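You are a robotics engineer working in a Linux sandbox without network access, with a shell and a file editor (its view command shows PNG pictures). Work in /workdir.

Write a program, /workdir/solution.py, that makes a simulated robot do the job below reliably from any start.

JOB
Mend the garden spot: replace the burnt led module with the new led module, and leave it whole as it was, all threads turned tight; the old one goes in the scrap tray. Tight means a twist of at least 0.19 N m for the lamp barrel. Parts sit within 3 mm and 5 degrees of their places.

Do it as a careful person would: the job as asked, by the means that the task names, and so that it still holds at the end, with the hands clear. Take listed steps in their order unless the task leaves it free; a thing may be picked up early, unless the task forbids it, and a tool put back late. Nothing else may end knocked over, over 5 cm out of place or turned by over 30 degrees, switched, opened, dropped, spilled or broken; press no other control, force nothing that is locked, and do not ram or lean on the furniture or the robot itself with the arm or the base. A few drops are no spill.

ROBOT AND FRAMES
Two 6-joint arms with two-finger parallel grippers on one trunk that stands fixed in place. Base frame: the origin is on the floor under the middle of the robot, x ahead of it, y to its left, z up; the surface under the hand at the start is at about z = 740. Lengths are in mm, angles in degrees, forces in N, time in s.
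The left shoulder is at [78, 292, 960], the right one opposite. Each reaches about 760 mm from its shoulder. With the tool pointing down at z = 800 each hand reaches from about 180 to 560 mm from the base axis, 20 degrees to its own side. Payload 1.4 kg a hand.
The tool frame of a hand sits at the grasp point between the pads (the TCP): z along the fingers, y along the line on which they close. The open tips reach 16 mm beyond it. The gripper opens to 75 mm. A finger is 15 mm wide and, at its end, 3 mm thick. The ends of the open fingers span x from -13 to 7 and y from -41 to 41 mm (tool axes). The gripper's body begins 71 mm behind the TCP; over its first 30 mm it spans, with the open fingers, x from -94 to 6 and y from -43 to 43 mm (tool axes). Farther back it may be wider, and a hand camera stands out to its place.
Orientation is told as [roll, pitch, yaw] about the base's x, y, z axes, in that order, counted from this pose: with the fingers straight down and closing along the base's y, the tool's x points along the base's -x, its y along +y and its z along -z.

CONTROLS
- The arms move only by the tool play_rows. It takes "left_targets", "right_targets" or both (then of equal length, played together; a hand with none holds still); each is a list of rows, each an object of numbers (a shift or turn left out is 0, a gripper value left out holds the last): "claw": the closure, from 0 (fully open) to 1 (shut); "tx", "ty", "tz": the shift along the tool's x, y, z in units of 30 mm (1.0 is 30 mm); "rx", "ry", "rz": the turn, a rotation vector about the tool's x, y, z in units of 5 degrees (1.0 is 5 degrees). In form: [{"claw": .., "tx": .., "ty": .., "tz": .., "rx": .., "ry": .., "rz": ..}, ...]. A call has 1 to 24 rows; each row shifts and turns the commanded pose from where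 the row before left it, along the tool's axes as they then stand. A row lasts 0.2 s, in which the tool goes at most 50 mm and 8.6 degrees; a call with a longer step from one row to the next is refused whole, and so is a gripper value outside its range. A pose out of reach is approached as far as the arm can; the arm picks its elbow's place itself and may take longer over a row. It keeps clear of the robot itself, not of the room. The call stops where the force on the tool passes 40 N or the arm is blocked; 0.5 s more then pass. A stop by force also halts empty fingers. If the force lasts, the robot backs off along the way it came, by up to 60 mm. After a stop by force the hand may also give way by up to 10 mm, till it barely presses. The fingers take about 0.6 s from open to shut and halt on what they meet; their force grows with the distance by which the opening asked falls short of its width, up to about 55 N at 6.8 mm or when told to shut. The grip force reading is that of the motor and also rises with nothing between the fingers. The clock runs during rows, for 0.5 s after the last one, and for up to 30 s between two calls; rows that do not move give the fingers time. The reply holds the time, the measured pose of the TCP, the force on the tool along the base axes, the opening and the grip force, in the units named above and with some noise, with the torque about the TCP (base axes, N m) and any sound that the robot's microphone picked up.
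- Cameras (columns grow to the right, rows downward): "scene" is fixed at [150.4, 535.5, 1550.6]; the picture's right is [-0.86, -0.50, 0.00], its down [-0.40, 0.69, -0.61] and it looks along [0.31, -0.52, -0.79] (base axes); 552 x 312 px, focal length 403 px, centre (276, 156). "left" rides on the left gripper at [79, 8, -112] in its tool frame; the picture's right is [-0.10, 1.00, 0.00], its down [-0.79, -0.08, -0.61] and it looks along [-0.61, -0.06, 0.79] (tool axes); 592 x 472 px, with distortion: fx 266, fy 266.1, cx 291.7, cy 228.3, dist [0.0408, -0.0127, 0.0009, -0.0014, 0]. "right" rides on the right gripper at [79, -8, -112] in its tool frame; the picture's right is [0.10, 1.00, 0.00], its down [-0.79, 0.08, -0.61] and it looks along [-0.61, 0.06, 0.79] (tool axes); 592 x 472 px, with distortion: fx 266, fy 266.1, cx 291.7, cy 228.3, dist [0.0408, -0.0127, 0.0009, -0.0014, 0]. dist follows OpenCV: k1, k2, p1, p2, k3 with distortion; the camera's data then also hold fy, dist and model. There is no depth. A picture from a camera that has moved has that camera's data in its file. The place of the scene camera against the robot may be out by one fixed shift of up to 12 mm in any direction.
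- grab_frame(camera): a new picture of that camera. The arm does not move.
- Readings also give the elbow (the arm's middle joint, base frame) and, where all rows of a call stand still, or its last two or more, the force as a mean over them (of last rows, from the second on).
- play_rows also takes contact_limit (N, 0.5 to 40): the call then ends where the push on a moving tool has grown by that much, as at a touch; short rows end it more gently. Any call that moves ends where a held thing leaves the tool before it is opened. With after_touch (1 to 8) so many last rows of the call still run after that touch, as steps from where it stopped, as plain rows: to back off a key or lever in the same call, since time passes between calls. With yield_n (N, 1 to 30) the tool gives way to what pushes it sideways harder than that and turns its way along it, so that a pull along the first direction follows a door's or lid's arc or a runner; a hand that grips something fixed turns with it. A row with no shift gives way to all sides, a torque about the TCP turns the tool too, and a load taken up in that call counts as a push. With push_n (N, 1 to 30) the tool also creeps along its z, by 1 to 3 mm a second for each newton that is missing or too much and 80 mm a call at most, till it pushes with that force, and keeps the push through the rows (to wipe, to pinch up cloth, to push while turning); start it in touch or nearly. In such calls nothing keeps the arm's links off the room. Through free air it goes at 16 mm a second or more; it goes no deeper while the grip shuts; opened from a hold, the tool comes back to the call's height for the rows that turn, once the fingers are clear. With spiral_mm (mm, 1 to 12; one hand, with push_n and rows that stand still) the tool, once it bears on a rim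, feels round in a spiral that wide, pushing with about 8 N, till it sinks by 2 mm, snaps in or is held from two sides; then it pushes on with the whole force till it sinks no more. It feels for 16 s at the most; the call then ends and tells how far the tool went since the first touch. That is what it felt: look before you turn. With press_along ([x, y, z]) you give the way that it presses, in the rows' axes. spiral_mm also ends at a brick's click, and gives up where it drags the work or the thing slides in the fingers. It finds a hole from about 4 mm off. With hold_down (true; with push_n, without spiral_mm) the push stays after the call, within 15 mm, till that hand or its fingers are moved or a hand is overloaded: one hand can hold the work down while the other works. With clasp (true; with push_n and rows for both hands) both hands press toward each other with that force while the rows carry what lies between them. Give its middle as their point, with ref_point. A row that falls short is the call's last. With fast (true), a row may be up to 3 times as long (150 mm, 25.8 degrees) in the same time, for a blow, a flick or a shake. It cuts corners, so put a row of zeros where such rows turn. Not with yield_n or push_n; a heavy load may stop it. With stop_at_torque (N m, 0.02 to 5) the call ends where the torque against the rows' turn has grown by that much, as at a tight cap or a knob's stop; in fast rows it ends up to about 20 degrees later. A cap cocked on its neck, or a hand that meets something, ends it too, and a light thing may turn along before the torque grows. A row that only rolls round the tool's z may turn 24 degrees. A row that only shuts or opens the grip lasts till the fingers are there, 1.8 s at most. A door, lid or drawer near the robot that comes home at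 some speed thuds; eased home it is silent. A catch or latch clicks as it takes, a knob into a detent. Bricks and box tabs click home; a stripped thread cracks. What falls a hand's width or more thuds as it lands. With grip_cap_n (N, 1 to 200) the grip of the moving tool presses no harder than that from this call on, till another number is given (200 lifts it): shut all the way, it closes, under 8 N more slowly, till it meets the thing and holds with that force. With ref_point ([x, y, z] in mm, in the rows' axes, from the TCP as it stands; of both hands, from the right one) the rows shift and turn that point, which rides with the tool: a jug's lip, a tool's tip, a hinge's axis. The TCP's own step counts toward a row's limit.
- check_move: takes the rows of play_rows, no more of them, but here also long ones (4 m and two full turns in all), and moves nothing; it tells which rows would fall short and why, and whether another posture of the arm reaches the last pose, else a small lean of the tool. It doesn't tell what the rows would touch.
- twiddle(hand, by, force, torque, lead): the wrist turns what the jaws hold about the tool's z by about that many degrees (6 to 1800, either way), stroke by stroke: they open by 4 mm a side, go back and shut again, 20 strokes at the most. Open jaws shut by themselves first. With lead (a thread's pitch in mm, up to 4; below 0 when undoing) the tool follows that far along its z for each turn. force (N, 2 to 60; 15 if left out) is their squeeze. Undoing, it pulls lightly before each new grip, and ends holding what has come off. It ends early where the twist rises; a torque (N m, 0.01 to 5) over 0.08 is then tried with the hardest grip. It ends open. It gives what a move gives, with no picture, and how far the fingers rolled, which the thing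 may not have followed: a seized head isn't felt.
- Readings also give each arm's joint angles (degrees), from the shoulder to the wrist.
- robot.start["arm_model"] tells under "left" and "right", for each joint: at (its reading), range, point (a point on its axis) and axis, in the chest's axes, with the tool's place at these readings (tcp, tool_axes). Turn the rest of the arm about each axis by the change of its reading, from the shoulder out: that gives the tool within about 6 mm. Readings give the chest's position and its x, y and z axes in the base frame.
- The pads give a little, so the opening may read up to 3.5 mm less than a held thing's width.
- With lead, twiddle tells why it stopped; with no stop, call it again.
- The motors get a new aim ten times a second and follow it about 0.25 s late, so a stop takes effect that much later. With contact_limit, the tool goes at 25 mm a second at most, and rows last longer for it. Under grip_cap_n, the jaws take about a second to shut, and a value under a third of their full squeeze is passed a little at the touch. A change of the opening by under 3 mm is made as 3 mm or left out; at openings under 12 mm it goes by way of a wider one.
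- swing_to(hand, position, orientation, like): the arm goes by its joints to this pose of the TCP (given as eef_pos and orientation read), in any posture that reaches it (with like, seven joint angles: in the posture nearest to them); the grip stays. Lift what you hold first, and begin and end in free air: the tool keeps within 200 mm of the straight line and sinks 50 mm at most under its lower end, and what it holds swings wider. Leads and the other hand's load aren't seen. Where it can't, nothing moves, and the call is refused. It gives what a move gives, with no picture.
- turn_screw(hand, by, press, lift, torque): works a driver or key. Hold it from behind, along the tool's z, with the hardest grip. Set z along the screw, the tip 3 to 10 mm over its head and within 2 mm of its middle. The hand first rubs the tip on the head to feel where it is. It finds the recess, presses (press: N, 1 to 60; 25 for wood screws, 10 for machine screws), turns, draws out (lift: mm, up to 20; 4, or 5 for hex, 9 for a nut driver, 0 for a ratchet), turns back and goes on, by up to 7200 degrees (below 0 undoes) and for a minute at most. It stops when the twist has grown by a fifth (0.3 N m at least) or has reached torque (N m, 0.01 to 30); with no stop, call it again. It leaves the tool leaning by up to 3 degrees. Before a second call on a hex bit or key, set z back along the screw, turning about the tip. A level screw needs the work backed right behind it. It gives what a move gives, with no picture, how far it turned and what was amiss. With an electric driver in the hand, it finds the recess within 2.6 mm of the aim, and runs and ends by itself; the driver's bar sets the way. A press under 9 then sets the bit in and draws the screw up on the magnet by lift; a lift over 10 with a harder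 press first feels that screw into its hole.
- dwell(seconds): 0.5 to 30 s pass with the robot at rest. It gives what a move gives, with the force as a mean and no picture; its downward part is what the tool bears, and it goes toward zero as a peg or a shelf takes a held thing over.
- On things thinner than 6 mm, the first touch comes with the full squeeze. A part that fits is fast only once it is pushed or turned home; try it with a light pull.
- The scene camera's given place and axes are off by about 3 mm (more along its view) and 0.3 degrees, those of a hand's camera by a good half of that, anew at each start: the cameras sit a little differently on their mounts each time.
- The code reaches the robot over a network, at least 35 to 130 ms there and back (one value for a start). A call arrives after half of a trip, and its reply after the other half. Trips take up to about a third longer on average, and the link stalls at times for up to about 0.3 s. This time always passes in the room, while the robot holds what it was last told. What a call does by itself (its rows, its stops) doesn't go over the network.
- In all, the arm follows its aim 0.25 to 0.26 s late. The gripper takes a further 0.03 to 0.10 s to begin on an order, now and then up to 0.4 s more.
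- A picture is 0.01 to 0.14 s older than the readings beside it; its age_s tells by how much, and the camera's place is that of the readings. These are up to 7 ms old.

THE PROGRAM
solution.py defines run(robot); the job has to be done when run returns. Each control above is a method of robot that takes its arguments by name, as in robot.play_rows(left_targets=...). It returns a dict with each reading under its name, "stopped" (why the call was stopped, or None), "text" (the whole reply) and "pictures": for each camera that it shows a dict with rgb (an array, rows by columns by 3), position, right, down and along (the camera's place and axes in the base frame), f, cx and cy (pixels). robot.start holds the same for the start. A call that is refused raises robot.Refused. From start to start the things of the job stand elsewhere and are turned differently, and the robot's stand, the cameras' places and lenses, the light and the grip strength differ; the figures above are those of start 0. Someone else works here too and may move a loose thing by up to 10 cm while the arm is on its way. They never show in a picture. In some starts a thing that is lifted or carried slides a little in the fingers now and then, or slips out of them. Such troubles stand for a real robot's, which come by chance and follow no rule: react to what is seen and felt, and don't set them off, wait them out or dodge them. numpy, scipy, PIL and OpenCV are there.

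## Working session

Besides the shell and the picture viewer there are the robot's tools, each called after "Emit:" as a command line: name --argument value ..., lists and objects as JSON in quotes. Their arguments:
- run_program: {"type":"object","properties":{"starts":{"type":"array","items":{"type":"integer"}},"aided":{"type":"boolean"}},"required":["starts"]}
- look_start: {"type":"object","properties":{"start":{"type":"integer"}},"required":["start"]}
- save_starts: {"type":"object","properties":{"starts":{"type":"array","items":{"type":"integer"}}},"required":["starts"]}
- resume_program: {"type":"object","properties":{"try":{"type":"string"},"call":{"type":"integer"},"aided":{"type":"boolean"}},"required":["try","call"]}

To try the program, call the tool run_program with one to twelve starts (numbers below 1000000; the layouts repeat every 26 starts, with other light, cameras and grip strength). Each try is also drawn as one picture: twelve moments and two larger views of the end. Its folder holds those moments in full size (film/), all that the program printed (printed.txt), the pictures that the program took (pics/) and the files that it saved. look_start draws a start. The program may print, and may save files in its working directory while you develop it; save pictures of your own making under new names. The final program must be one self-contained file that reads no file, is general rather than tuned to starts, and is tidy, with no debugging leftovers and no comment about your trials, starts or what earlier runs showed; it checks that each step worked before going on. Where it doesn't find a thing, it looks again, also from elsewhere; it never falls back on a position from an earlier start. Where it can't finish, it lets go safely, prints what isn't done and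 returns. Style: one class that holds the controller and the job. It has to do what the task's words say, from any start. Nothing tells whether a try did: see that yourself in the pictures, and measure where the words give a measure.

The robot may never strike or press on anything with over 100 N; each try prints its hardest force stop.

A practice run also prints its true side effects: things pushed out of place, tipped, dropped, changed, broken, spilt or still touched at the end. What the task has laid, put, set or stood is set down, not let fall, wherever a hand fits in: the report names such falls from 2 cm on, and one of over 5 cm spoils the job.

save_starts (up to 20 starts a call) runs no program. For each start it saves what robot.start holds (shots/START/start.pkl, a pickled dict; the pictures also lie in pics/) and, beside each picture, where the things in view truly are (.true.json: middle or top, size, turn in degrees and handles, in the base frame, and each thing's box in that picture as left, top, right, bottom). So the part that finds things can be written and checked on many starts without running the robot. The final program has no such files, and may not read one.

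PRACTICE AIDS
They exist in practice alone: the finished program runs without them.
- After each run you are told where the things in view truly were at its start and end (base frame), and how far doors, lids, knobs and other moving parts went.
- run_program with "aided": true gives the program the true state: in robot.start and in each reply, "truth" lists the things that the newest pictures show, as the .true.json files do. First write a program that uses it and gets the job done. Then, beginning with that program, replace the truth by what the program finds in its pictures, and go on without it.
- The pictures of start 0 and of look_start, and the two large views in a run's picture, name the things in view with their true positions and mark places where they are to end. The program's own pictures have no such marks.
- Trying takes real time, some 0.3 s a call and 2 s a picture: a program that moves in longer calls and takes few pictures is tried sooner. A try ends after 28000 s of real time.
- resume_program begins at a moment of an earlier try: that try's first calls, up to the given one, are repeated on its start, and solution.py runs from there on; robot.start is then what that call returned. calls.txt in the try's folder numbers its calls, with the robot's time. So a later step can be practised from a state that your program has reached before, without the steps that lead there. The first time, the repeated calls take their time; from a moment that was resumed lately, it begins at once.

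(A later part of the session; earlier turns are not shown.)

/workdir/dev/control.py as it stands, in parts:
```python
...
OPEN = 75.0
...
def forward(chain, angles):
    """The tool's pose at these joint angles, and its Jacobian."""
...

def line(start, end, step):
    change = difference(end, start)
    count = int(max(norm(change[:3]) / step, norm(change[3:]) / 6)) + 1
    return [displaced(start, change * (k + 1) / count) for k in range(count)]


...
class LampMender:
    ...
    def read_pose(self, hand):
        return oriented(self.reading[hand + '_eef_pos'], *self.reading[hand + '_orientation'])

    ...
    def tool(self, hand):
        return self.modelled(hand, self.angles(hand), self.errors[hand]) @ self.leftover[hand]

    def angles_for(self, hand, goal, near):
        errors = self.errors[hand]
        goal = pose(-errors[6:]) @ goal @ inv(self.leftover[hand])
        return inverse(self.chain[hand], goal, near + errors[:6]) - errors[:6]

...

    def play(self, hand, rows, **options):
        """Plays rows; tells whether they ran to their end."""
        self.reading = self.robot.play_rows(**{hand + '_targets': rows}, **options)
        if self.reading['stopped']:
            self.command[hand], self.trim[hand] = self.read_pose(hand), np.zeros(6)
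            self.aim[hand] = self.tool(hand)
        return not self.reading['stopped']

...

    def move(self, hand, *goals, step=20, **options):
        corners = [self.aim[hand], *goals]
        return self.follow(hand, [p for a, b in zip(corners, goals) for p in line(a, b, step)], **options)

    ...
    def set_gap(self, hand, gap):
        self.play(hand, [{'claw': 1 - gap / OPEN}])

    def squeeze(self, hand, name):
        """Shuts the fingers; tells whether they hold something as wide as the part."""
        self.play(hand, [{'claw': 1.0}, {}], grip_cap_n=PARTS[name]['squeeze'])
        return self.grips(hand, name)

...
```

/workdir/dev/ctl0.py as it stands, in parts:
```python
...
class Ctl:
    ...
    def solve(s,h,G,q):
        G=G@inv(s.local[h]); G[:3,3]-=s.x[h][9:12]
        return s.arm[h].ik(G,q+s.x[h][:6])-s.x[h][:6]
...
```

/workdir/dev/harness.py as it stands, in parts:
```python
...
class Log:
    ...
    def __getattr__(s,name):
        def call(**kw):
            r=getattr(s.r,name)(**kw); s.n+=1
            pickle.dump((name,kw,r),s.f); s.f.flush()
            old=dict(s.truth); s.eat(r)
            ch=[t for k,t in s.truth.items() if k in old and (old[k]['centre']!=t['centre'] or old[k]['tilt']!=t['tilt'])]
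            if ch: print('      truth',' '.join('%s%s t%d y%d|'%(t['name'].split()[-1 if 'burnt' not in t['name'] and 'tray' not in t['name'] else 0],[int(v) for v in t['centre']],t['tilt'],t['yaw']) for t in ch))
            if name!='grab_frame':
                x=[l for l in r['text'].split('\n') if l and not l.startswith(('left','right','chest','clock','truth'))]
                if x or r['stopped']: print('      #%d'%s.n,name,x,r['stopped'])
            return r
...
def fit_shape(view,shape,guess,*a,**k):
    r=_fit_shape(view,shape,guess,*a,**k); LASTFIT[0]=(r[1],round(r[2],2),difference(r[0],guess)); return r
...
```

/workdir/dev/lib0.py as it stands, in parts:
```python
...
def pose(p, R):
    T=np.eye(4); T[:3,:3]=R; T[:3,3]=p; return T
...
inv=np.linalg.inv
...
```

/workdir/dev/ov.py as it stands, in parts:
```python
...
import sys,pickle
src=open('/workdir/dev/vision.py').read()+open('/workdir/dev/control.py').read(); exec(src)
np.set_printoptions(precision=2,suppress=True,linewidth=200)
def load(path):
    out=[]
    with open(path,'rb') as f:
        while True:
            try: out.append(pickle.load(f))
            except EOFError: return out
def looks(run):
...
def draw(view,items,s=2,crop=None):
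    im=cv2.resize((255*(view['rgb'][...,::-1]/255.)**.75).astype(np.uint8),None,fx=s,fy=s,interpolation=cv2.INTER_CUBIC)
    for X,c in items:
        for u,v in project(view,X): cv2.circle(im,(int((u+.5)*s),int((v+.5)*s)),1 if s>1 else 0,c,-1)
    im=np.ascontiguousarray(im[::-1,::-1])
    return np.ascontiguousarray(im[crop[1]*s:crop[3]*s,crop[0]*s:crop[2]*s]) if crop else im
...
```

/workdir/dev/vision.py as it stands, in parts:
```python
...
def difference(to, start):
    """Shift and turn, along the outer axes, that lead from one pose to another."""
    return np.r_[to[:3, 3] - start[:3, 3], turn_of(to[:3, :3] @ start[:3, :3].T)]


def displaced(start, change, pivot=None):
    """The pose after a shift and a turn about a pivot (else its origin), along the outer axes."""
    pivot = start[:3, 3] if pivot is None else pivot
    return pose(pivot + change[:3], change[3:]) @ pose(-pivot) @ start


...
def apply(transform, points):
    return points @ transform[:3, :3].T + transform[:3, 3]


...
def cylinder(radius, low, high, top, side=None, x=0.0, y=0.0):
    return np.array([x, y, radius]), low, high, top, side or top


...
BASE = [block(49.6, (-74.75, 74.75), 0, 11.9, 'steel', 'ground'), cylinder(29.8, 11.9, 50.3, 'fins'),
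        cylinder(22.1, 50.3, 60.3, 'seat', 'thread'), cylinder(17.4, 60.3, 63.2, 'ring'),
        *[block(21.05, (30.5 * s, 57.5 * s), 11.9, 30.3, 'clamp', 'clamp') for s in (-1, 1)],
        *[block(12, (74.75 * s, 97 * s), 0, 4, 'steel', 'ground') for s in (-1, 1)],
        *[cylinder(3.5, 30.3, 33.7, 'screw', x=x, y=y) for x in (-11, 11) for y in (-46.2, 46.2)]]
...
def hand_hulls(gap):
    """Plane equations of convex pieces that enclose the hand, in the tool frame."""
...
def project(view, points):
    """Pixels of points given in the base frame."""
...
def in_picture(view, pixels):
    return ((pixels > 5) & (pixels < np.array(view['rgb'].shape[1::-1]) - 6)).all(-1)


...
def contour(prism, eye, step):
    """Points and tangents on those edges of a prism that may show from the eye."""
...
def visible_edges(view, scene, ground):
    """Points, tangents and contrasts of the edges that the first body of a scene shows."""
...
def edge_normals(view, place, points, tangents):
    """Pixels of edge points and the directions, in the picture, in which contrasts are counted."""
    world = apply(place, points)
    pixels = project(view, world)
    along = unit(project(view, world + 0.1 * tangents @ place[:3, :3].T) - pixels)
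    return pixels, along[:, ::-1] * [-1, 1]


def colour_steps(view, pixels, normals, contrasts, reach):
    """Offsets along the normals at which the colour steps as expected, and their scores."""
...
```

Emit:
run_program --starts '[17,6]' --aided true

```text
start 17: the program ran to its end; ended at 424 s after 244 calls; force stops 0; side effects: spot led is still touched; picture: runs/018_start17/film.png
truly, at the start (base frame, mm): led module middle [488.0, 329.0, 751.0], turned -110.0 degrees; honeycomb louvre middle [510.0, 43.0, 852.0], turned -90.0 degrees; lamp barrel middle [510.0, 43.0, 827.0], turned -90.0 degrees; scrap tray top [519.0, -259.0, 744.0], turned -58.0 degrees; scrap tray middle [519.0, -259.0, 754.0], turned -58.0 degrees; spares tray middle [488.0, 329.0, 747.0], turned -110.0 degrees
truly, at the end (base frame, mm): led module middle [513.0, 44.0, 816.0], turned -143.0 degrees; beam reflector middle [478.0, 180.0, 759.0], turned -106.0 degrees; daylight lens middle [478.0, 180.0, 782.0], turned -106.0 degrees; honeycomb louvre middle [478.0, 180.0, 792.0], turned -106.0 degrees; lamp barrel middle [416.0, 86.0, 775.0], turned -4.0 degrees; burnt led module middle [521.0, -259.0, 751.0], turned -123.0 degrees; scrap tray top [519.0, -259.0, 744.0], turned -58.0 degrees; leaflet middle [756.0, -19.0, 873.0], turned -89.0 degrees; spares tray middle [488.0, 329.0, 747.0], turned -110.0 degrees; scrap tray middle [519.0, -259.0, 754.0], turned -58.0 degrees
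0.2  0.2 -0.   0. ]
   settle 6 [ 0.2  1.1  1.1 -0.1 -0.2  0. ]
   squeeze (right,burnt led) -> True
   pick (right,burnt led,20) -> True
      truth burnt[510, 42, 818] t0 y-90|
> set_down (right,[ 519. -259.  744.],5.12) t=384 #217
      truth burnt[518, -259, 766] t2 y-123|
      truth burnt[521, -258, 766] t2 y-123|
   look #220 right 0 0.0 NOT LOCATED at [   6.4 -303.3   40.6]/23.0 surprise [ 2.9  0.7 -0.2  0.  -0.6  0.1] F [-1.0, -0.2, 0.9] gap 26.6
   measure burnt led [  10.  -303.6   16.9]/0.8 46 0.71 [ 0.9 -0.2 -1.1 -0.5 -0.5  0. ]
      truth burnt[520, -258, 764] t2 y-123|
   settle 1 [ 0.6  0.2 -0.4 -0.2  0.4 -0.7]
      truth burnt[521, -259, 751] t1 y-123|
> release (right) t=393 #222
      truth burnt[521, -259, 751] t0 y-123|
   set_down (right,[ 519. -259.  744.],5.12) -> True
SAVED c2.pkl at 225
   choose_grasp (left,new led,[510.42  46.55 800.  ],20) -> (15,[508.4  47.7 821.4]/15.0)
> locate (left,new led,[483.11 333.44 743.86]) t=399 #225
   look #228 left 83 0.83 NOT LOCATED at [-37.9 282.6 125.8]/1.5 surprise [-0.6 -0.2 -0.1 -0.   0.1  0. ] F [-3.3, -0.4, -1.7] gap 65.4
   measure new led [-26.6 288.3   3.7]/0.3 45 0.94 [ 0.7  1.4 -0.2 -0.  -0.3 -0. ]
> pick (left,new led,80,15) t=404 #228
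   choose_grasp (left,new led,[483.86 334.85 743.67],80,15) -> (15,[481.5 334.7 765.1]/15.0)
   look #232 left 0 0.0 NOT LOCATED at [-29.4 285.8  47.5]/15.3 surprise [ 1.9  0.  -0.1  0.  -0.5 -0. ] F [-1.1, 0.1, 1.1] gap 50.5
   measure new led [-24.  290.5   3.3]/0.2 51 0.73 [ 2.5  2.2 -0.3  0.1  0.1  0. ]
   descend [16, 11] [ 1.6  0.7 -0.  -0.  -0.1 -0.2]
   look #236 left 0 0.0 NOT LOCATED at [-24.3 291.2  35.7]/15.2 surprise [ 0.5  0.2  0.   0.1 -0.1  0. ] F [0.1, -0.5, -0.6] gap 50.5
   measure new led [-23.8 290.4   3.3]/0.1 57 0.77 [ 0.3 -0.1 -0.1  0.1  0.2  0. ]
   descend [6, 0] [ 0.4  0.3  0.2  0.1  0.1 -0.1]
   look #240 left 0 0.0 NOT LOCATED at [-25.8 290.6  24.8]/14.8 surprise [-0.1 -0.  -0.1 -0.   0.1  0. ] F [-0.2, -0.5, 0.8] gap 50.5
   measure new led [-24.3 289.6   3.2]/0.4 59 0.75 [-0.5 -0.8 -0.1  0.1  0.3  0. ]
      truth module[488, 330, 751] t0 y-110|
   squeeze (left,new led) -> True
   pick (left,new led,80,15) -> True
      truth module[513, 44, 817] t1 y-143|
      truth module[513, 44, 816] t1 y-143|
   look #244 left 450 0.93  at [ 4.4  0.3 91.6]/16.3 surprise [-0.1  0.8  0.3 -0.1 -0.3  0.1] F [-2.9, 2.1, -0.7] gap 26.7
   measure new led [ 3.1  0.8 70.9]/4.3 41 0.6 [-1.2  0.5  0.1 -1.6 -3.2 -0. ]
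SAVED c3.pkl at 244

start 6: the program crashed; ended at 229 s after 126 calls; force stops 0; side effects: none; picture: runs/018_start6/film.png
truly, at the start (base frame, mm): led module middle [340.0, 171.0, 751.0], turned -54.0 degrees; daylight lens middle [360.0, -7.0, 842.0], turned -90.0 degrees; honeycomb louvre middle [360.0, -7.0, 852.0], turned -90.0 degrees; lamp barrel middle [360.0, -7.0, 827.0], turned -90.0 degrees; scrap tray top [331.0, -324.0, 744.0], turned -122.0 degrees; spares tray middle [340.0, 171.0, 747.0], turned -54.0 degrees; scrap tray middle [331.0, -324.0, 754.0], turned -122.0 degrees; leaflet middle [604.0, -27.0, 873.0], turned -93.0 degrees
truly, at the end (base frame, mm): led module middle [340.0, 171.0, 751.0], turned -54.0 degrees; beam reflector middle [247.0, -47.0, 759.0], turned -106.0 degrees; daylight lens middle [248.0, -47.0, 782.0], turned -108.0 degrees; honeycomb louvre middle [248.0, -48.0, 792.0], turned -117.0 degrees; lamp barrel middle [263.0, 58.0, 775.0], turned -150.0 degrees; burnt led module middle [360.0, -7.0, 807.0], turned -90.0 degrees; scrap tray top [331.0, -324.0, 744.0], turned -122.0 degrees; spares tray middle [340.0, 171.0, 747.0], turned -54.0 degrees; scrap tray middle [331.0, -324.0, 754.0], turned -122.0 degrees

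      truth lens[246, -44, 796] t1 y-109| louvre[246, -44, 807] t1 y-117| reflector[246, -43, 773] t1 y-107|
      truth lens[247, -46, 795] t0 y-109| louvre[247, -46, 806] t0 y-117| reflector[247, -46, 772] t0 y-107|
   look #112 left 204 0.77  at [-114.3  -32.1   41.6]/0.5 surprise [ 3.1 -1.3 -4.1 -0.5 -0.5 -0.3] F [0.0, 1.0, 0.2] gap 41.4
   measure optics [-114.5  -31.1   13.4]/0.7 155 0.93 [-0.2  0.5  0.4  0.2 -0.3 -0. ]
      truth lens[247, -47, 793] t1 y-109| louvre[247, -47, 804] t1 y-117| reflector[247, -47, 770] t1 y-106|
   settle 1 [ 0.3 -0.  -0.3  0.3 -0.3 -0.4]
      truth lens[248, -47, 782] t0 y-108| louvre[248, -48, 793] t0 y-117| reflector[247, -47, 759] t0 y-106|
      #114 play_rows ["stopped in row 6 (left hand): the force on the tool changed by as much as was asked; the commanded pose now lies on the row's line, as far along as the tool got"] stopped in row 6 (left hand): the force on the tool changed by as much as was asked; the commanded pose now lies on the row's line, as far along as the tool got
> release (left) t=213 #114
      truth louvre[248, -48, 792] t0 y-117|
   set_down (left,[248. -44. 740.],-61.32) -> True
SAVED c1.pkl at 117
> pick (right,burnt led,20) t=219 #117
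   choose_grasp (right,burnt led,[363.76 -11.47 800.  ],20,0) -> (0,[363.8 -11.5 822. ]/0.0)
   look #122 right 150 0.83 NOT LOCATED at [-180.2 -203.8  246.6]/20.9 surprise [ 0.   0.6 -0.1  0.1  0.1  0.7] F [1.0, 0.6, 0.7] gap 50.0
   measure burnt led None 0 0.0 [0. 0. 0. 0. 0. 0.]
   pick (right,burnt led,20) -> False
> set_down (right,[ 331. -324.  744.],-5.05) t=229 #126
Traceback (most recent call last):
  File "solution.py", line 914, in run
    t=np.array(robot.truth['scrap tray']['centre']); t[2]=744; m.set_down(h,t,m.bearing(h,t)); m.rest(h); h='left'
                                                               ~~~~~~~~~~^^^^^^^^^^^^^^^^^^^^
  File "solution.py", line 858, in g
    r=f(self,*a,**k)
  File "solution.py", line 813, in set_down
    self.travel(hand, self.carrying(hand, point + 15 * UP, heading))
                      ~~~~~~~~~~~~~^^^^^^^^^^^^^^^^^^^^^^^^^^^^^^^^
  File "solution.py", line 784, in carrying
    upright = self.tool(hand) @ self.held[hand][1]
                                ~~~~~~~~~^^^^^^
KeyError: 'right'
```

```bash
cd /workdir; grep -v "^ *t=" runs/018_start6/printed.txt | cut -c1-210 | sed -n '/SAVED c0/,/SAVED c1/p' | grep -v "truth" | head -40; grep -A6 "SAVED c1" runs/018_start6/printed.txt | cut -c1-300; grep -c . runs/018_start6/calls.txt;  sed -n '115,123p' runs/018_start6/calls.txt; cd dev; python ov.py 018_start17 240 244 220 -s 3 -c 3 --crop 225 200 375 350
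```

```text
SAVED c0.pkl at 72
   parking_spot (left,barrel,0) -> ([272.  52. 740.],-49.45)
> pick (left,barrel,80,0) t=152 #72
   choose_grasp (left,barrel,[363.76 -11.47 796.  ],80,0) -> (0,[363.8 -11.5 846. ]/0.0)
   look #76 left 257 0.98  at [ -1.3  -3.7 159.3]/0.8 surprise [-1.1 -3.5 -0.2  0.4 -0.7 -0.3] F [1.4, -1.0, -0.1] gap 74.7
   measure barrel [-0.1 -0.5 56.6]/0.0 117 0.92 [-0.1 -0.5  0.6  0.  -0.  -0. ]
   descend [16, 11] [ 0.7  1.   1.1 -0.3 -0.3 -0.2]
   look #80 left 286 0.97  at [  2.6   1.4 119.5]/0.6 surprise [ 2.   0.9  0.7 -0.  -0.2  0.2] F [-1.2, 2.1, -0.2] gap 74.7
   measure barrel [-0.3 -0.6 56.5]/0.1 139 0.92 [-0.1 -0.1 -0.1 -0.  -0.1 -0. ]
   descend [6, 0] [-0.5 -0.4 -0.4  0.2  0.2  0.2]
   look #84 left 292 0.96  at [ -0.1  -0.3 105.7]/0.3 surprise [ 0.6  0.8 -0.4  0.   0.   0.2] F [0.7, -0.7, 0.7] gap 74.7
   measure barrel [-0.2 -0.6 56.6]/0.2 144 0.89 [ 0.1  0.   0.1 -0.1 -0.1 -0. ]
   squeeze (left,barrel) -> True
   pick (left,barrel,80,0) -> True
> set_down (left,[272.  52. 740.],-49.45) t=174 #86
   look #89 left 58 0.87 NOT LOCATED at [-96.6  64.7  62.9]/1.2 surprise [ 1.1 -1.  -1.2 -0.2 -0.2  0.1] F [-0.2, 0.6, -0.1] gap 52.9
   measure barrel [-96.9  65.4  14.7]/1.1 155 0.95 [ 0.1  0.3  0.2  0.5 -0.4 -0. ]
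   settle 3 [-2.6  2.8 -0.2  0.7  0.6  0.2]
      #93 play_rows ["stopped in row 4 (left hand): the force on the tool changed by as much as was asked; the commanded pose now lies on the row's line, as far along as the tool got"] stopped in row 4 (left ha
> release (left) t=184 #93
   set_down (left,[272.  52. 740.],-49.45) -> True
   choose_grasp (left,optics,[363.76 -11.47 800.  ],30) -> (0,[363.8 -11.5 828. ]/0.0)
   parking_spot (left,optics,0) -> ([248. -44. 740.],-61.32)
> pick (left,optics,30,0) t=187 #95
   choose_grasp (left,optics,[363.76 -11.47 800.  ],30,0) -> (0,[363.8 -11.5 828. ]/0.0)
   look #99 left 336 0.95  at [ -0.1  -1.3 149.1]/0.5 surprise [-1.3  1.1 -1.2  0.8  0.8 -0.1] F [-2.3, 2.7, -0.5] gap 65.1
   measure optics [ 1.1 -0.8 61.1]/1.1 114 0.98 [ 1.1 -0.8  1.1  0.5  1.1  0. ]
   descend [16, 11] [-0.7  0.7 -0.2 -0.2  0.1  0.2]
   look #103 left 327 0.93  at [ 0.1  1.  99.7]/0.6 surprise [-0.3  1.1 -0.1 -0.3 -0.4 -0.1] F [-0.9, 1.1, 1.1] gap 65.1
   measure optics [ 0.3 -0.2 61.5]/0.9 153 0.99 [-0.8  0.6  0.4 -0.2 -0.2  0. ]
   descend [6, 0] [ 0.2  0.6  1.4  0.1  0.2 -0.1]
   look #107 left 334 0.96  at [ 0.8  0.5 90.6]/0.2 surprise [ 0.3  0.  -0.3 -0.  -0.   0.1] F [-0.1, 0.5, 1.1] gap 65.1
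   measure optics [ 0.3 -0.3 61.4]/0.8 168 1.0 [ 0.1 -0.1 -0.  -0.1 -0.1  0. ]
   squeeze (left,optics) -> True
   pick (left,optics,30,0) -> True
> set_down (left,[248. -44. 740.],-61.32) t=205 #109
   look #112 left 204 0.77  at [-114.3  -32.1   41.6]/0.5 surprise [ 3.1 -1.3 -4.1 -0.5 -0.5 -0.3] F [0.0, 1.0, 0.2] gap 41.4
   measure optics [-114.5  -31.1   13.4]/0.7 155 0.93 [-0.2  0.5  0.4  0.2 -0.3 -0. ]
   settle 1 [ 0.3 -0.  -0.3  0.3 -0.3 -0.4]
      #114 play_rows ["stopped in row 6 (left hand): the force on the tool changed by as much as was asked; the commanded pose now lies on the row's line, as far along as the tool got"] stopped in row 6 (left h
SAVED c1.pkl at 117
> pick (right,burnt led,20) t=219 #117
   choose_grasp (right,burnt led,[363.76 -11.47 800.  ],20,0) -> (0,[363.8 -11.5 822. ]/0.0)
   look #122 right 150 0.83 NOT LOCATED at [-180.2 -203.8  246.6]/20.9 surprise [ 0.   0.6 -0.1  0.1  0.1  0.7] F [1.0, 0.6, 0.7] gap 50.0
   measure burnt led None 0 0.0 [0. 0. 0. 0. 0. 0.]
   pick (right,burnt led,20) -> False
> set_down (right,[ 331. -324.  744.],-5.05) t=229 #126
126
115 213.5 s play_rows
116 215.5 s play_rows
117 218.9 s play_rows
118 219.8 s play_rows
119 220.8 s play_rows
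120 222.2 s play_rows
121 223.3 s dwell
122 223.4 s grab_frame
123 227.1 s play_rows
240 age 0.021
244 age 0.047
220 age 0.038
```

View /workdir/pics/z.png

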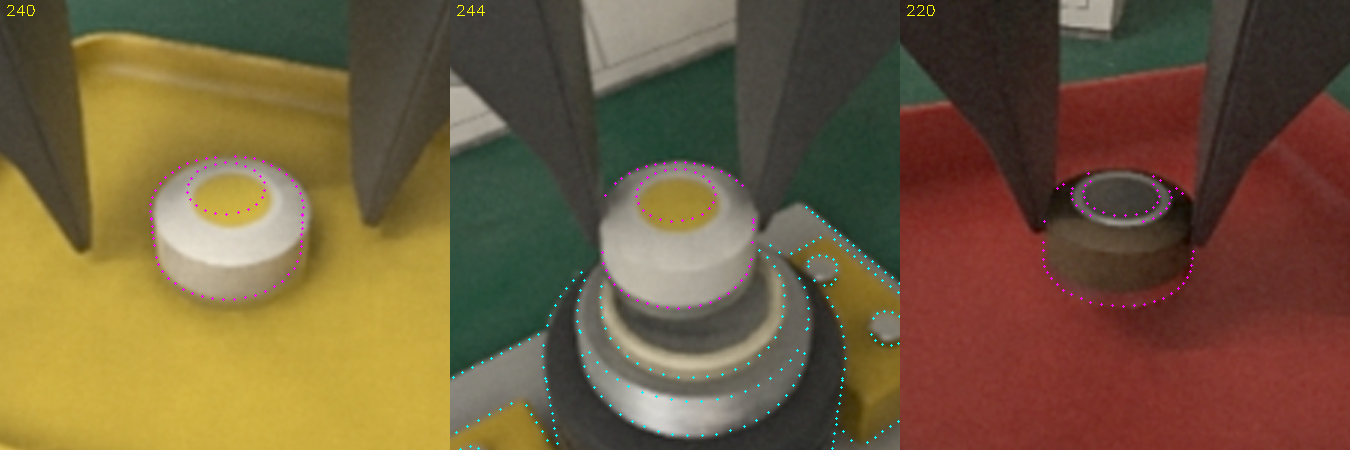

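```bash
cd /workdir/dev; python - <<'E'
exec(open('ov.py').read().split("if __name__")[0])
L=load('/workdir/runs/018_start6/log.pkl')
c=[x for x in L if x[0] not in('note','start')]
for i in range(116,124): 
    r=c[i][2]; print(i+1,c[i][0],{k:len(v) if isinstance(v,list) else v for k,v in c[i][1].items()},r.get('clock'),r.get('right_eef_pos'),r.get('right_joint angles'),r.get('left_eef_pos'),r['stopped'])
print(c[118][2]['text']); print(c[118][1]['right_targets'][:3])
E
```

```text
117 play_rows {'left_targets': 14} 218.9 [149.2, -201.8, 994.1] [58.9, -39.6, 0.0, 126.8, 87.6, 112.6, 109.3] [243.6, 330.3, 994.9] None
118 play_rows {'right_targets': 1} 219.8 [149.2, -201.8, 994.1] [58.9, -39.6, 0.0, 126.8, 87.6, 112.6, 109.3] [242.1, 330.6, 995.4] None
119 play_rows {'right_targets': 24} 220.8 [148.9, -188.7, 993.3] [62.8, -36.3, 0.0, 125.9, 87.7, 112.8, 116.8] [242.1, 330.6, 995.5] None
120 play_rows {'right_targets': 4} 222.2 [194.9, -222.8, 986.6] [30.1, -36.4, 0.0, 127.4, 74.2, 104.0, 67.5] [242.1, 330.5, 995.6] None
121 dwell {'seconds': 0.6} 223.3 [194.9, -222.2, 986.5] [30.0, -36.3, 0.0, 127.5, 74.0, 103.7, 66.9] [242.2, 330.6, 995.7] None
122 grab_frame {'camera': 'right'} None None None None None
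123 play_rows {'right_targets': 24} 227.1 [147.8, -194.8, 994.3] [60.3, -38.6, 0.0, 126.5, 87.2, 112.0, 111.7] [242.3, 330.6, 995.8] None
124 play_rows {'right_targets': 24} 227.9 [148.2, -194.7, 993.9] [60.4, -38.4, 0.0, 126.5, 87.4, 112.1, 112.4] [242.3, 330.5, 995.9] None
clock: 220.8
left_eef_pos: [242.1, 330.6, 995.5]
left_orientation: [4.0, -12.8, 1.3]
left_contact_force: [-0.1, 0.0, -0.3]
left_torque: [0.04, -0.08, 0.02]
left_finger_gap: 64.4
left_grasp_force: 0.1
left_joint angles: [-5.8, -21.6, 0.0, 117.7, 70.9, 93.0, -4.4]
left_elbow: [-17.0, 292.1, 1205.0]
right_eef_pos: [148.9, -188.7, 993.3]
right_orientation: [13.2, -18.9, -56.7]
right_contact_force: [1.7, -0.8, -1.6]
right_torque: [-0.01, 0.06, 0.0]
right_finger_gap: 50.0
right_grasp_force: 0.0
right_joint angles: [62.8, -36.3, 0.0, 125.9, 87.7, 112.8, 116.8]
right_elbow: [-2.2, -420.7, 1172.9]
right hand out of reach, approached as far as the arm can: row 1 (row 1: joint 4, 6 at its end (1 is at the shoulder); short by 5.0 mm and 1.0 degrees)
right joints allow a turn about the tool's z of: [0.0, -220.0]
chest position: [-0.2, -0.0, 959.9]
chest axes: [[1.0, 0.0, 0.0], [0.0, 1.0, 0.0], [0.0, 0.0, 1.0]]
[{'tx': 0.4506641181512199, 'ty': 0.43008784181567233, 'tz': -0.09550994698027655, 'rx': 0.07830057749202732, 'ry': -0.2075285956260743, 'rz': 1.0051837482509371}, {'tx': 0.4859106290336702, 'ty': 0.38574365195969357, 'tz': -0.10688938392025117, 'rx': 0.07951977179985434, 'ry': -0.20821682550798742, 'rz': 1.0047659416497963}, {'tx': 0.516327385658705, 'ty': 0.33770046855581104, 'tz': -0.11855507976909697, 'rx': 0.08088421406179443, 'ry': -0.20936962636839967, 'rz': 1.004210414463738}]
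```

```bash
cd /workdir/dev; python - <<'E'
exec(open('ov.py').read().split("if __name__")[0])
for run in ('018_start6','018_start17'):
    L=load('/workdir/runs/%s/log.pkl'%run)
    c=[x for x in L if x[0] not in('note','start')]
    for i,x in enumerate(c):
        t=[l for l in x[2]['text'].split('\n') if l.startswith(('left ','right ')) and 'joints allow' not in l]
        if t: print(run,i+1,t)
E
python - <<'E'
s=open('/workdir/dev/control.py').read()
a=s.index("    def play(self"); b=s.index("    def move(self")
s=s[:a]+'''    def play(self, hand, aims, claw=None, **options):
        """Plays one row for each commanded pose; tells whether they all ran."""
        way = [self.command[hand], *aims]
        steps = [difference(inv(a) @ b, np.eye(4)) / np.repeat([30, 5], 3) for a, b in zip(way, aims)]
        rows = [dict(zip(('tx', 'ty', 'tz', 'rx', 'ry', 'rz'), step.round(6).tolist())) for step in steps]
        if claw is not None:
            rows[0] = {'claw': claw}
        self.reading = self.robot.play_rows(**{hand + '_targets': rows}, **options)
        self.command[hand] = aims[-1]
        text, reached = self.reading['text'], self.read_pose(hand)
        if not self.reading['stopped'] and 'out of reach' not in text:
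            return True
        if "on the row's line" in text:
            fine = [point for a, b in zip(way, aims) for point in line(a, b, 0.2)]
            self.command[hand] = min(fine, key=lambda point: norm(difference(point, reached)))
        else:
            self.command[hand], self.trim[hand] = reached, np.zeros(6)
        self.aim[hand] = self.tool(hand)
        return False

    def follow(self, hand, goals, **options):
        """Takes the tool through true poses, as far as the joints allow; tells whether it got through."""
        chain, angles, aims = self.chain[hand], self.angles(hand), [self.command[hand]]
        low, high = chain['range'].T + [[1, 1, 18, 1, 1, 1], [-1] * 6]
        for goal in goals:
            angles = np.clip(self.angles_for(hand, goal, angles) + self.trim[hand], low, high)
            aims += line(aims[-1], forward(chain, angles)[0], 45, 8.4)
        self.aim[hand] = goals[-1]
        return all(self.play(hand, aims[k:k + 24], **options) for k in range(1, len(aims), 24))

'''+s[b:]
s=s.replace('''def line(start, end, step):
    change = difference(end, start)
    count = int(max(norm(change[:3]) / step, norm(change[3:]) / 6)) + 1''','''def line(start, end, step, turn=6):
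    """Poses that lead from one to another in steps of at most so many mm and degrees."""
    change = difference(end, start)
    count = int(max(norm(change[:3]) / step, norm(change[3:]) / turn)) + 1''')
s=s.replace("self.play(hand, [{'claw': 1 - gap / OPEN}])","self.play(hand, [self.command[hand]], 1 - gap / OPEN)")
s=s.replace("self.play(hand, [{'claw': 1.0}, {}], grip_cap_n","self.play(hand, [self.command[hand]] * 2, 1.0, grip_cap_n")
open('/workdir/dev/control.py','w').write(s)
s=open('/workdir/dev/harness.py').read()
s=s.replace("l.startswith(('left','right','chest','clock','truth'))]","l.startswith(('left_','right_','left joints','right joints','chest','clock','truth','stopped in'))]").replace("print('      #%d'%s.n,name,x,r['stopped'])","print('      #%d'%s.n,name,x,(r['stopped'] or '')[:90])")
open('/workdir/dev/harness.py','w').write(s)
E
```

```text
018_start6 5 ['right hand out of reach, approached as far as the arm can: row 4 (row 4: the arm would meet the other arm; short by 11.0 mm and 3.0 degrees)']
018_start6 8 ['right hand out of reach, approached as far as the arm can: row 1 (row 1: the arm would meet the other arm; short by 8.0 mm and 6.0 degrees)']
018_start6 17 ['right hand out of reach, approached as far as the arm can: row 13 (row 13: joint 4 at its end (1 is at the shoulder); short by 11.0 mm and 1.0 degrees)']
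018_start6 119 ['right hand out of reach, approached as far as the arm can: row 1 (row 1: joint 4, 6 at its end (1 is at the shoulder); short by 5.0 mm and 1.0 degrees)']
018_start6 123 ['right hand out of reach, approached as far as the arm can: row 15 (row 15: joint 4 at its end (1 is at the shoulder); short by 5.0 mm and 1.0 degrees)']
018_start6 124 ['right hand out of reach, approached as far as the arm can: row 1 (row 1: joint 4 at its end (1 is at the shoulder); short by 4.0 mm and 1.0 degrees)']
018_start6 125 ['right hand out of reach, approached as far as the arm can: row 1 (row 1: joint 4 at its end (1 is at the shoulder); short by 4.0 mm and 1.0 degrees)']
018_start6 126 ['right hand out of reach, approached as far as the arm can: row 1 (row 1: joint 4 at its end (1 is at the shoulder); short by 4.0 mm and 1.0 degrees)']
```

```bash
cd /workdir/dev; cat > dims.py <<'E'
"""joint fit of shape dimensions; each sample: (view, [(pose, builder, free-pose?)...])"""
exec(open('/workdir/dev/ov.py').read().split("if __name__")[0])
def allpts(shape,place,view):
    eye=view['camera'][:3,3]; step=round(norm(eye-place[:3,3])/80,1)
    return np.vstack([contour(p,apply(inv(place),eye),step) for p in shape])
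def fitdims(samples,P,names,iters=5,verbose=True):
    # sample: dict(view, place, build(P)->shape, others, ground, spread)
    n=len(names); P=dict(P)
    for it in range(iters):
        H=np.eye(n)*.05; g=np.zeros(n); zs=[]; shares=[]
        for S in samples:
            v=S['view']; shape=S['build'](P); r=fit_shape(v,shape,S.get('prior',S['place']) if it==0 else S['place'],S['spread'],(6,3) if it==0 else (3,),S['others'],S['ground']); T=S['place']=r[0]; shares.append(r[2])
            X,Tn,C=visible_edges(v,[(T,shape),*S['others']],S['ground']); px,nr=edge_normals(v,T,X,Tn); ok=in_picture(v,px); X,Tn,C,px,nr=X[ok],Tn[ok],C[ok],px[ok],nr[ok]
            if len(X)<15: continue
            reach=4 if it<2 else 2.5
            at,sc=colour_steps(v,px,nr,C,reach); w=sc*np.exp(-.5*(at/(reach/1.5))**2); z=at[np.arange(len(X)),w.argmax(1)]; w=w.max(1); w=np.sqrt(w/(w+.15)/(1+(z/(reach/3))**2))
            eye=apply(inv(T),v['camera'][:3,3]); step=norm(v['camera'][:3,3]-T[:3,3])/80
            pts=lambda P:np.vstack([contour(p,eye,step) for p in S['build'](P)])[:,:3]
            A=pts(P); idx=np.array([np.argmin(((A-x)**2).sum(1)) for x in X]); J=np.zeros((len(X),n)); K=np.zeros((len(X),6))
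            for a,nm in enumerate(names):
                B=pts(dict(P,**{nm:P[nm]+1e-6}))
                if len(B)==len(A): J[:,a]=((project(v,apply(T,B[idx]))-px)*nr).sum(1)/1e-6
            for a in range(6): K[:,a]=((project(v,apply(displaced(T,np.eye(6)[a]*1e-3),X))-px)*nr).sum(1)/1e-3
            J*=w[:,None];K*=w[:,None]; z=z*w; zs.append(z)
            Pm=np.diag(1/np.square(S['spread']))*S.get('pw',1); d0=difference(T,S['prior']) if 'prior' in S else np.zeros(6)
            Ki=inv(K.T@K+Pm); H+=J.T@J-J.T@K@Ki@K.T@J; g+=J.T@z-J.T@K@Ki@(K.T@z-Pm@d0)
        x=np.linalg.solve(H,g)
        for a,nm in enumerate(names): P[nm]+=x[a]
        if verbose: print('rms %.3f share %.2f'%(np.std(np.concatenate(zs)),np.mean(shares)),{k:round(float(P[k]),2) for k in names})
    print('sd',dict(zip(names,(np.sqrt(np.diag(inv(H)))*.4).round(2).tolist())))
    return P
E
cat > d1.py <<'E'
exec(open('/workdir/dev/dims.py').read())
import lib0
S=[]
L=load('/workdir/runs/014_start3/log.pkl'); sh=[(L[i-1][2]['pictures']['left'],kw) for i,(n,kw,r) in enumerate(L) if n=='note' and kw['kind']=='shot']
def mk(p,kw): return dict(p,rgb=p['rgb'].astype(np.float32),camera=kw['G']@kw['M'],hulls=[E@inv(kw['G']) for E in hand_hulls(kw['gap'])])
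new=lambda P:[cylinder(P['r'],P['z0'],P['h'],'white'),cylinder(P['r1'],P['h1']-.2,P['h1'],'white'),cylinder(P['r2'],P['h1'],P['h1']+.05,'phosphor')]
old=lambda P:[cylinder(P['r'],P['z0'],P['h'],'scorched'),cylinder(P['r1'],P['h1']-.2,P['h1'],'white'),cylinder(P['r2'],P['h1'],P['h1']+.05,'soot')]
def add(S,v,c,b,others=()):
    r=max((fit_shape(v,b(P0),pose(np.add(c,[dx,dy,0])),[10,10,1,.3,.3,.01],(10,5,3),others,'floor') for dx in(-5,0,5) for dy in (-5,0,5)),key=lambda r:r[1]); S.append(dict(view=v,place=r[0],prior=pose([*r[0][:2,3],c[2]]),build=b,others=others,ground='floor',spread=np.array([10,10,1.5,.3,.3,.01])))
P0=dict(r=14,z0=0,h=10,r1=8.9,h1=13,r2=7)
A=[];B=[]
for p,kw in sh[3:7]: add(A,mk(p,kw),[443,356,744],new)
for p,kw in sh[:3]: add(B,mk(p,kw),[397,243,740],old)
K=looks('018_start17')
for n,k in K.items():
    if n in(228,232,236,240): add(A,k['view'],[486.5,337,744],new)
    if 'burnt led' in k['places'] and k['hand']=='right' and k['located']: add(B,k['view'],k['places']['burnt led'][:3,3],old,[(k['lamp'],BASE)])
print(len(A),len(B))
P=fitdims(A,P0,['r','h','r1','h1','r2'],6); print([round(difference(s['place'],s['prior'])[2],1) for s in A])
Q=fitdims(B,P0,['r','h','r1','h1','r2'],6); print([round(difference(s['place'],s['prior'])[2],1) for s in B])
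def pic(s,P):
    X=visible_edges(s['view'],[(s['place'],s['build'](P)),*s['others']],'floor')[0]; u,v=project(s['view'],s['place'][:3,3]+[0,0,7]); u,v=int(591-u),int(471-v)
    return draw(s['view'],[(apply(s['place'],X),(255,0,255))],4,(u-35,v-35,u+35,v+35))
cv2.imwrite('../pics/z.png',np.vstack([np.hstack([pic(A[i],P) for i in(0,1,3,5,7)]),np.hstack([pic(B[i],Q) for i in(0,1,2,-2,-1)])]))
E
python d1.py
```

```text
8 8
rms 0.478 share 0.92 {'r': 14.29, 'h': 9.03, 'r1': 8.9, 'h1': 11.12, 'r2': 7.09}
rms 0.243 share 0.96 {'r': 14.31, 'h': 8.97, 'r1': 8.9, 'h1': 11.02, 'r2': 7.12}
rms 0.178 share 0.97 {'r': 14.35, 'h': 8.92, 'r1': 8.9, 'h1': 11.0, 'r2': 7.12}
rms 0.175 share 0.96 {'r': 14.35, 'h': 8.93, 'r1': 8.9, 'h1': 11.0, 'r2': 7.12}
rms 0.175 share 0.96 {'r': 14.35, 'h': 8.93, 'r1': 8.9, 'h1': 11.01, 'r2': 7.12}
rms 0.173 share 0.96 {'r': 14.35, 'h': 8.93, 'r1': 8.9, 'h1': 11.01, 'r2': 7.12}
sd {'r': 0.03, 'h': 0.09, 'r1': 1.79, 'h1': 0.07, 'r2': 0.03}
[np.float64(0.1), np.float64(2.2), np.float64(1.4), np.float64(1.7), np.float64(-1.8), np.float64(-1.2), np.float64(-0.7), np.float64(-1.0)]
rms 0.412 share 0.88 {'r': 14.19, 'h': 10.83, 'r1': 9.11, 'h1': 13.28, 'r2': 7.08}
rms 0.342 share 0.89 {'r': 14.2, 'h': 10.97, 'r1': 9.13, 'h1': 13.35, 'r2': 7.07}
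rms 0.240 share 0.91 {'r': 14.1, 'h': 11.21, 'r1': 9.13, 'h1': 13.44, 'r2': 7.07}
rms 0.229 share 0.90 {'r': 14.06, 'h': 11.29, 'r1': 9.13, 'h1': 13.46, 'r2': 7.07}
rms 0.221 share 0.90 {'r': 14.05, 'h': 11.32, 'r1': 9.13, 'h1': 13.47, 'r2': 7.07}
rms 0.220 share 0.90 {'r': 14.05, 'h': 11.31, 'r1': 9.13, 'h1': 13.47, 'r2': 7.07}
sd {'r': 0.04, 'h': 0.14, 'r1': 0.03, 'h1': 0.12, 'r2': 0.03}
[np.float64(-0.2), np.float64(-0.1), np.float64(0.9), np.float64(2.2), np.float64(0.2), np.float64(-1.0), np.float64(-1.5), np.float64(-1.3)]
```

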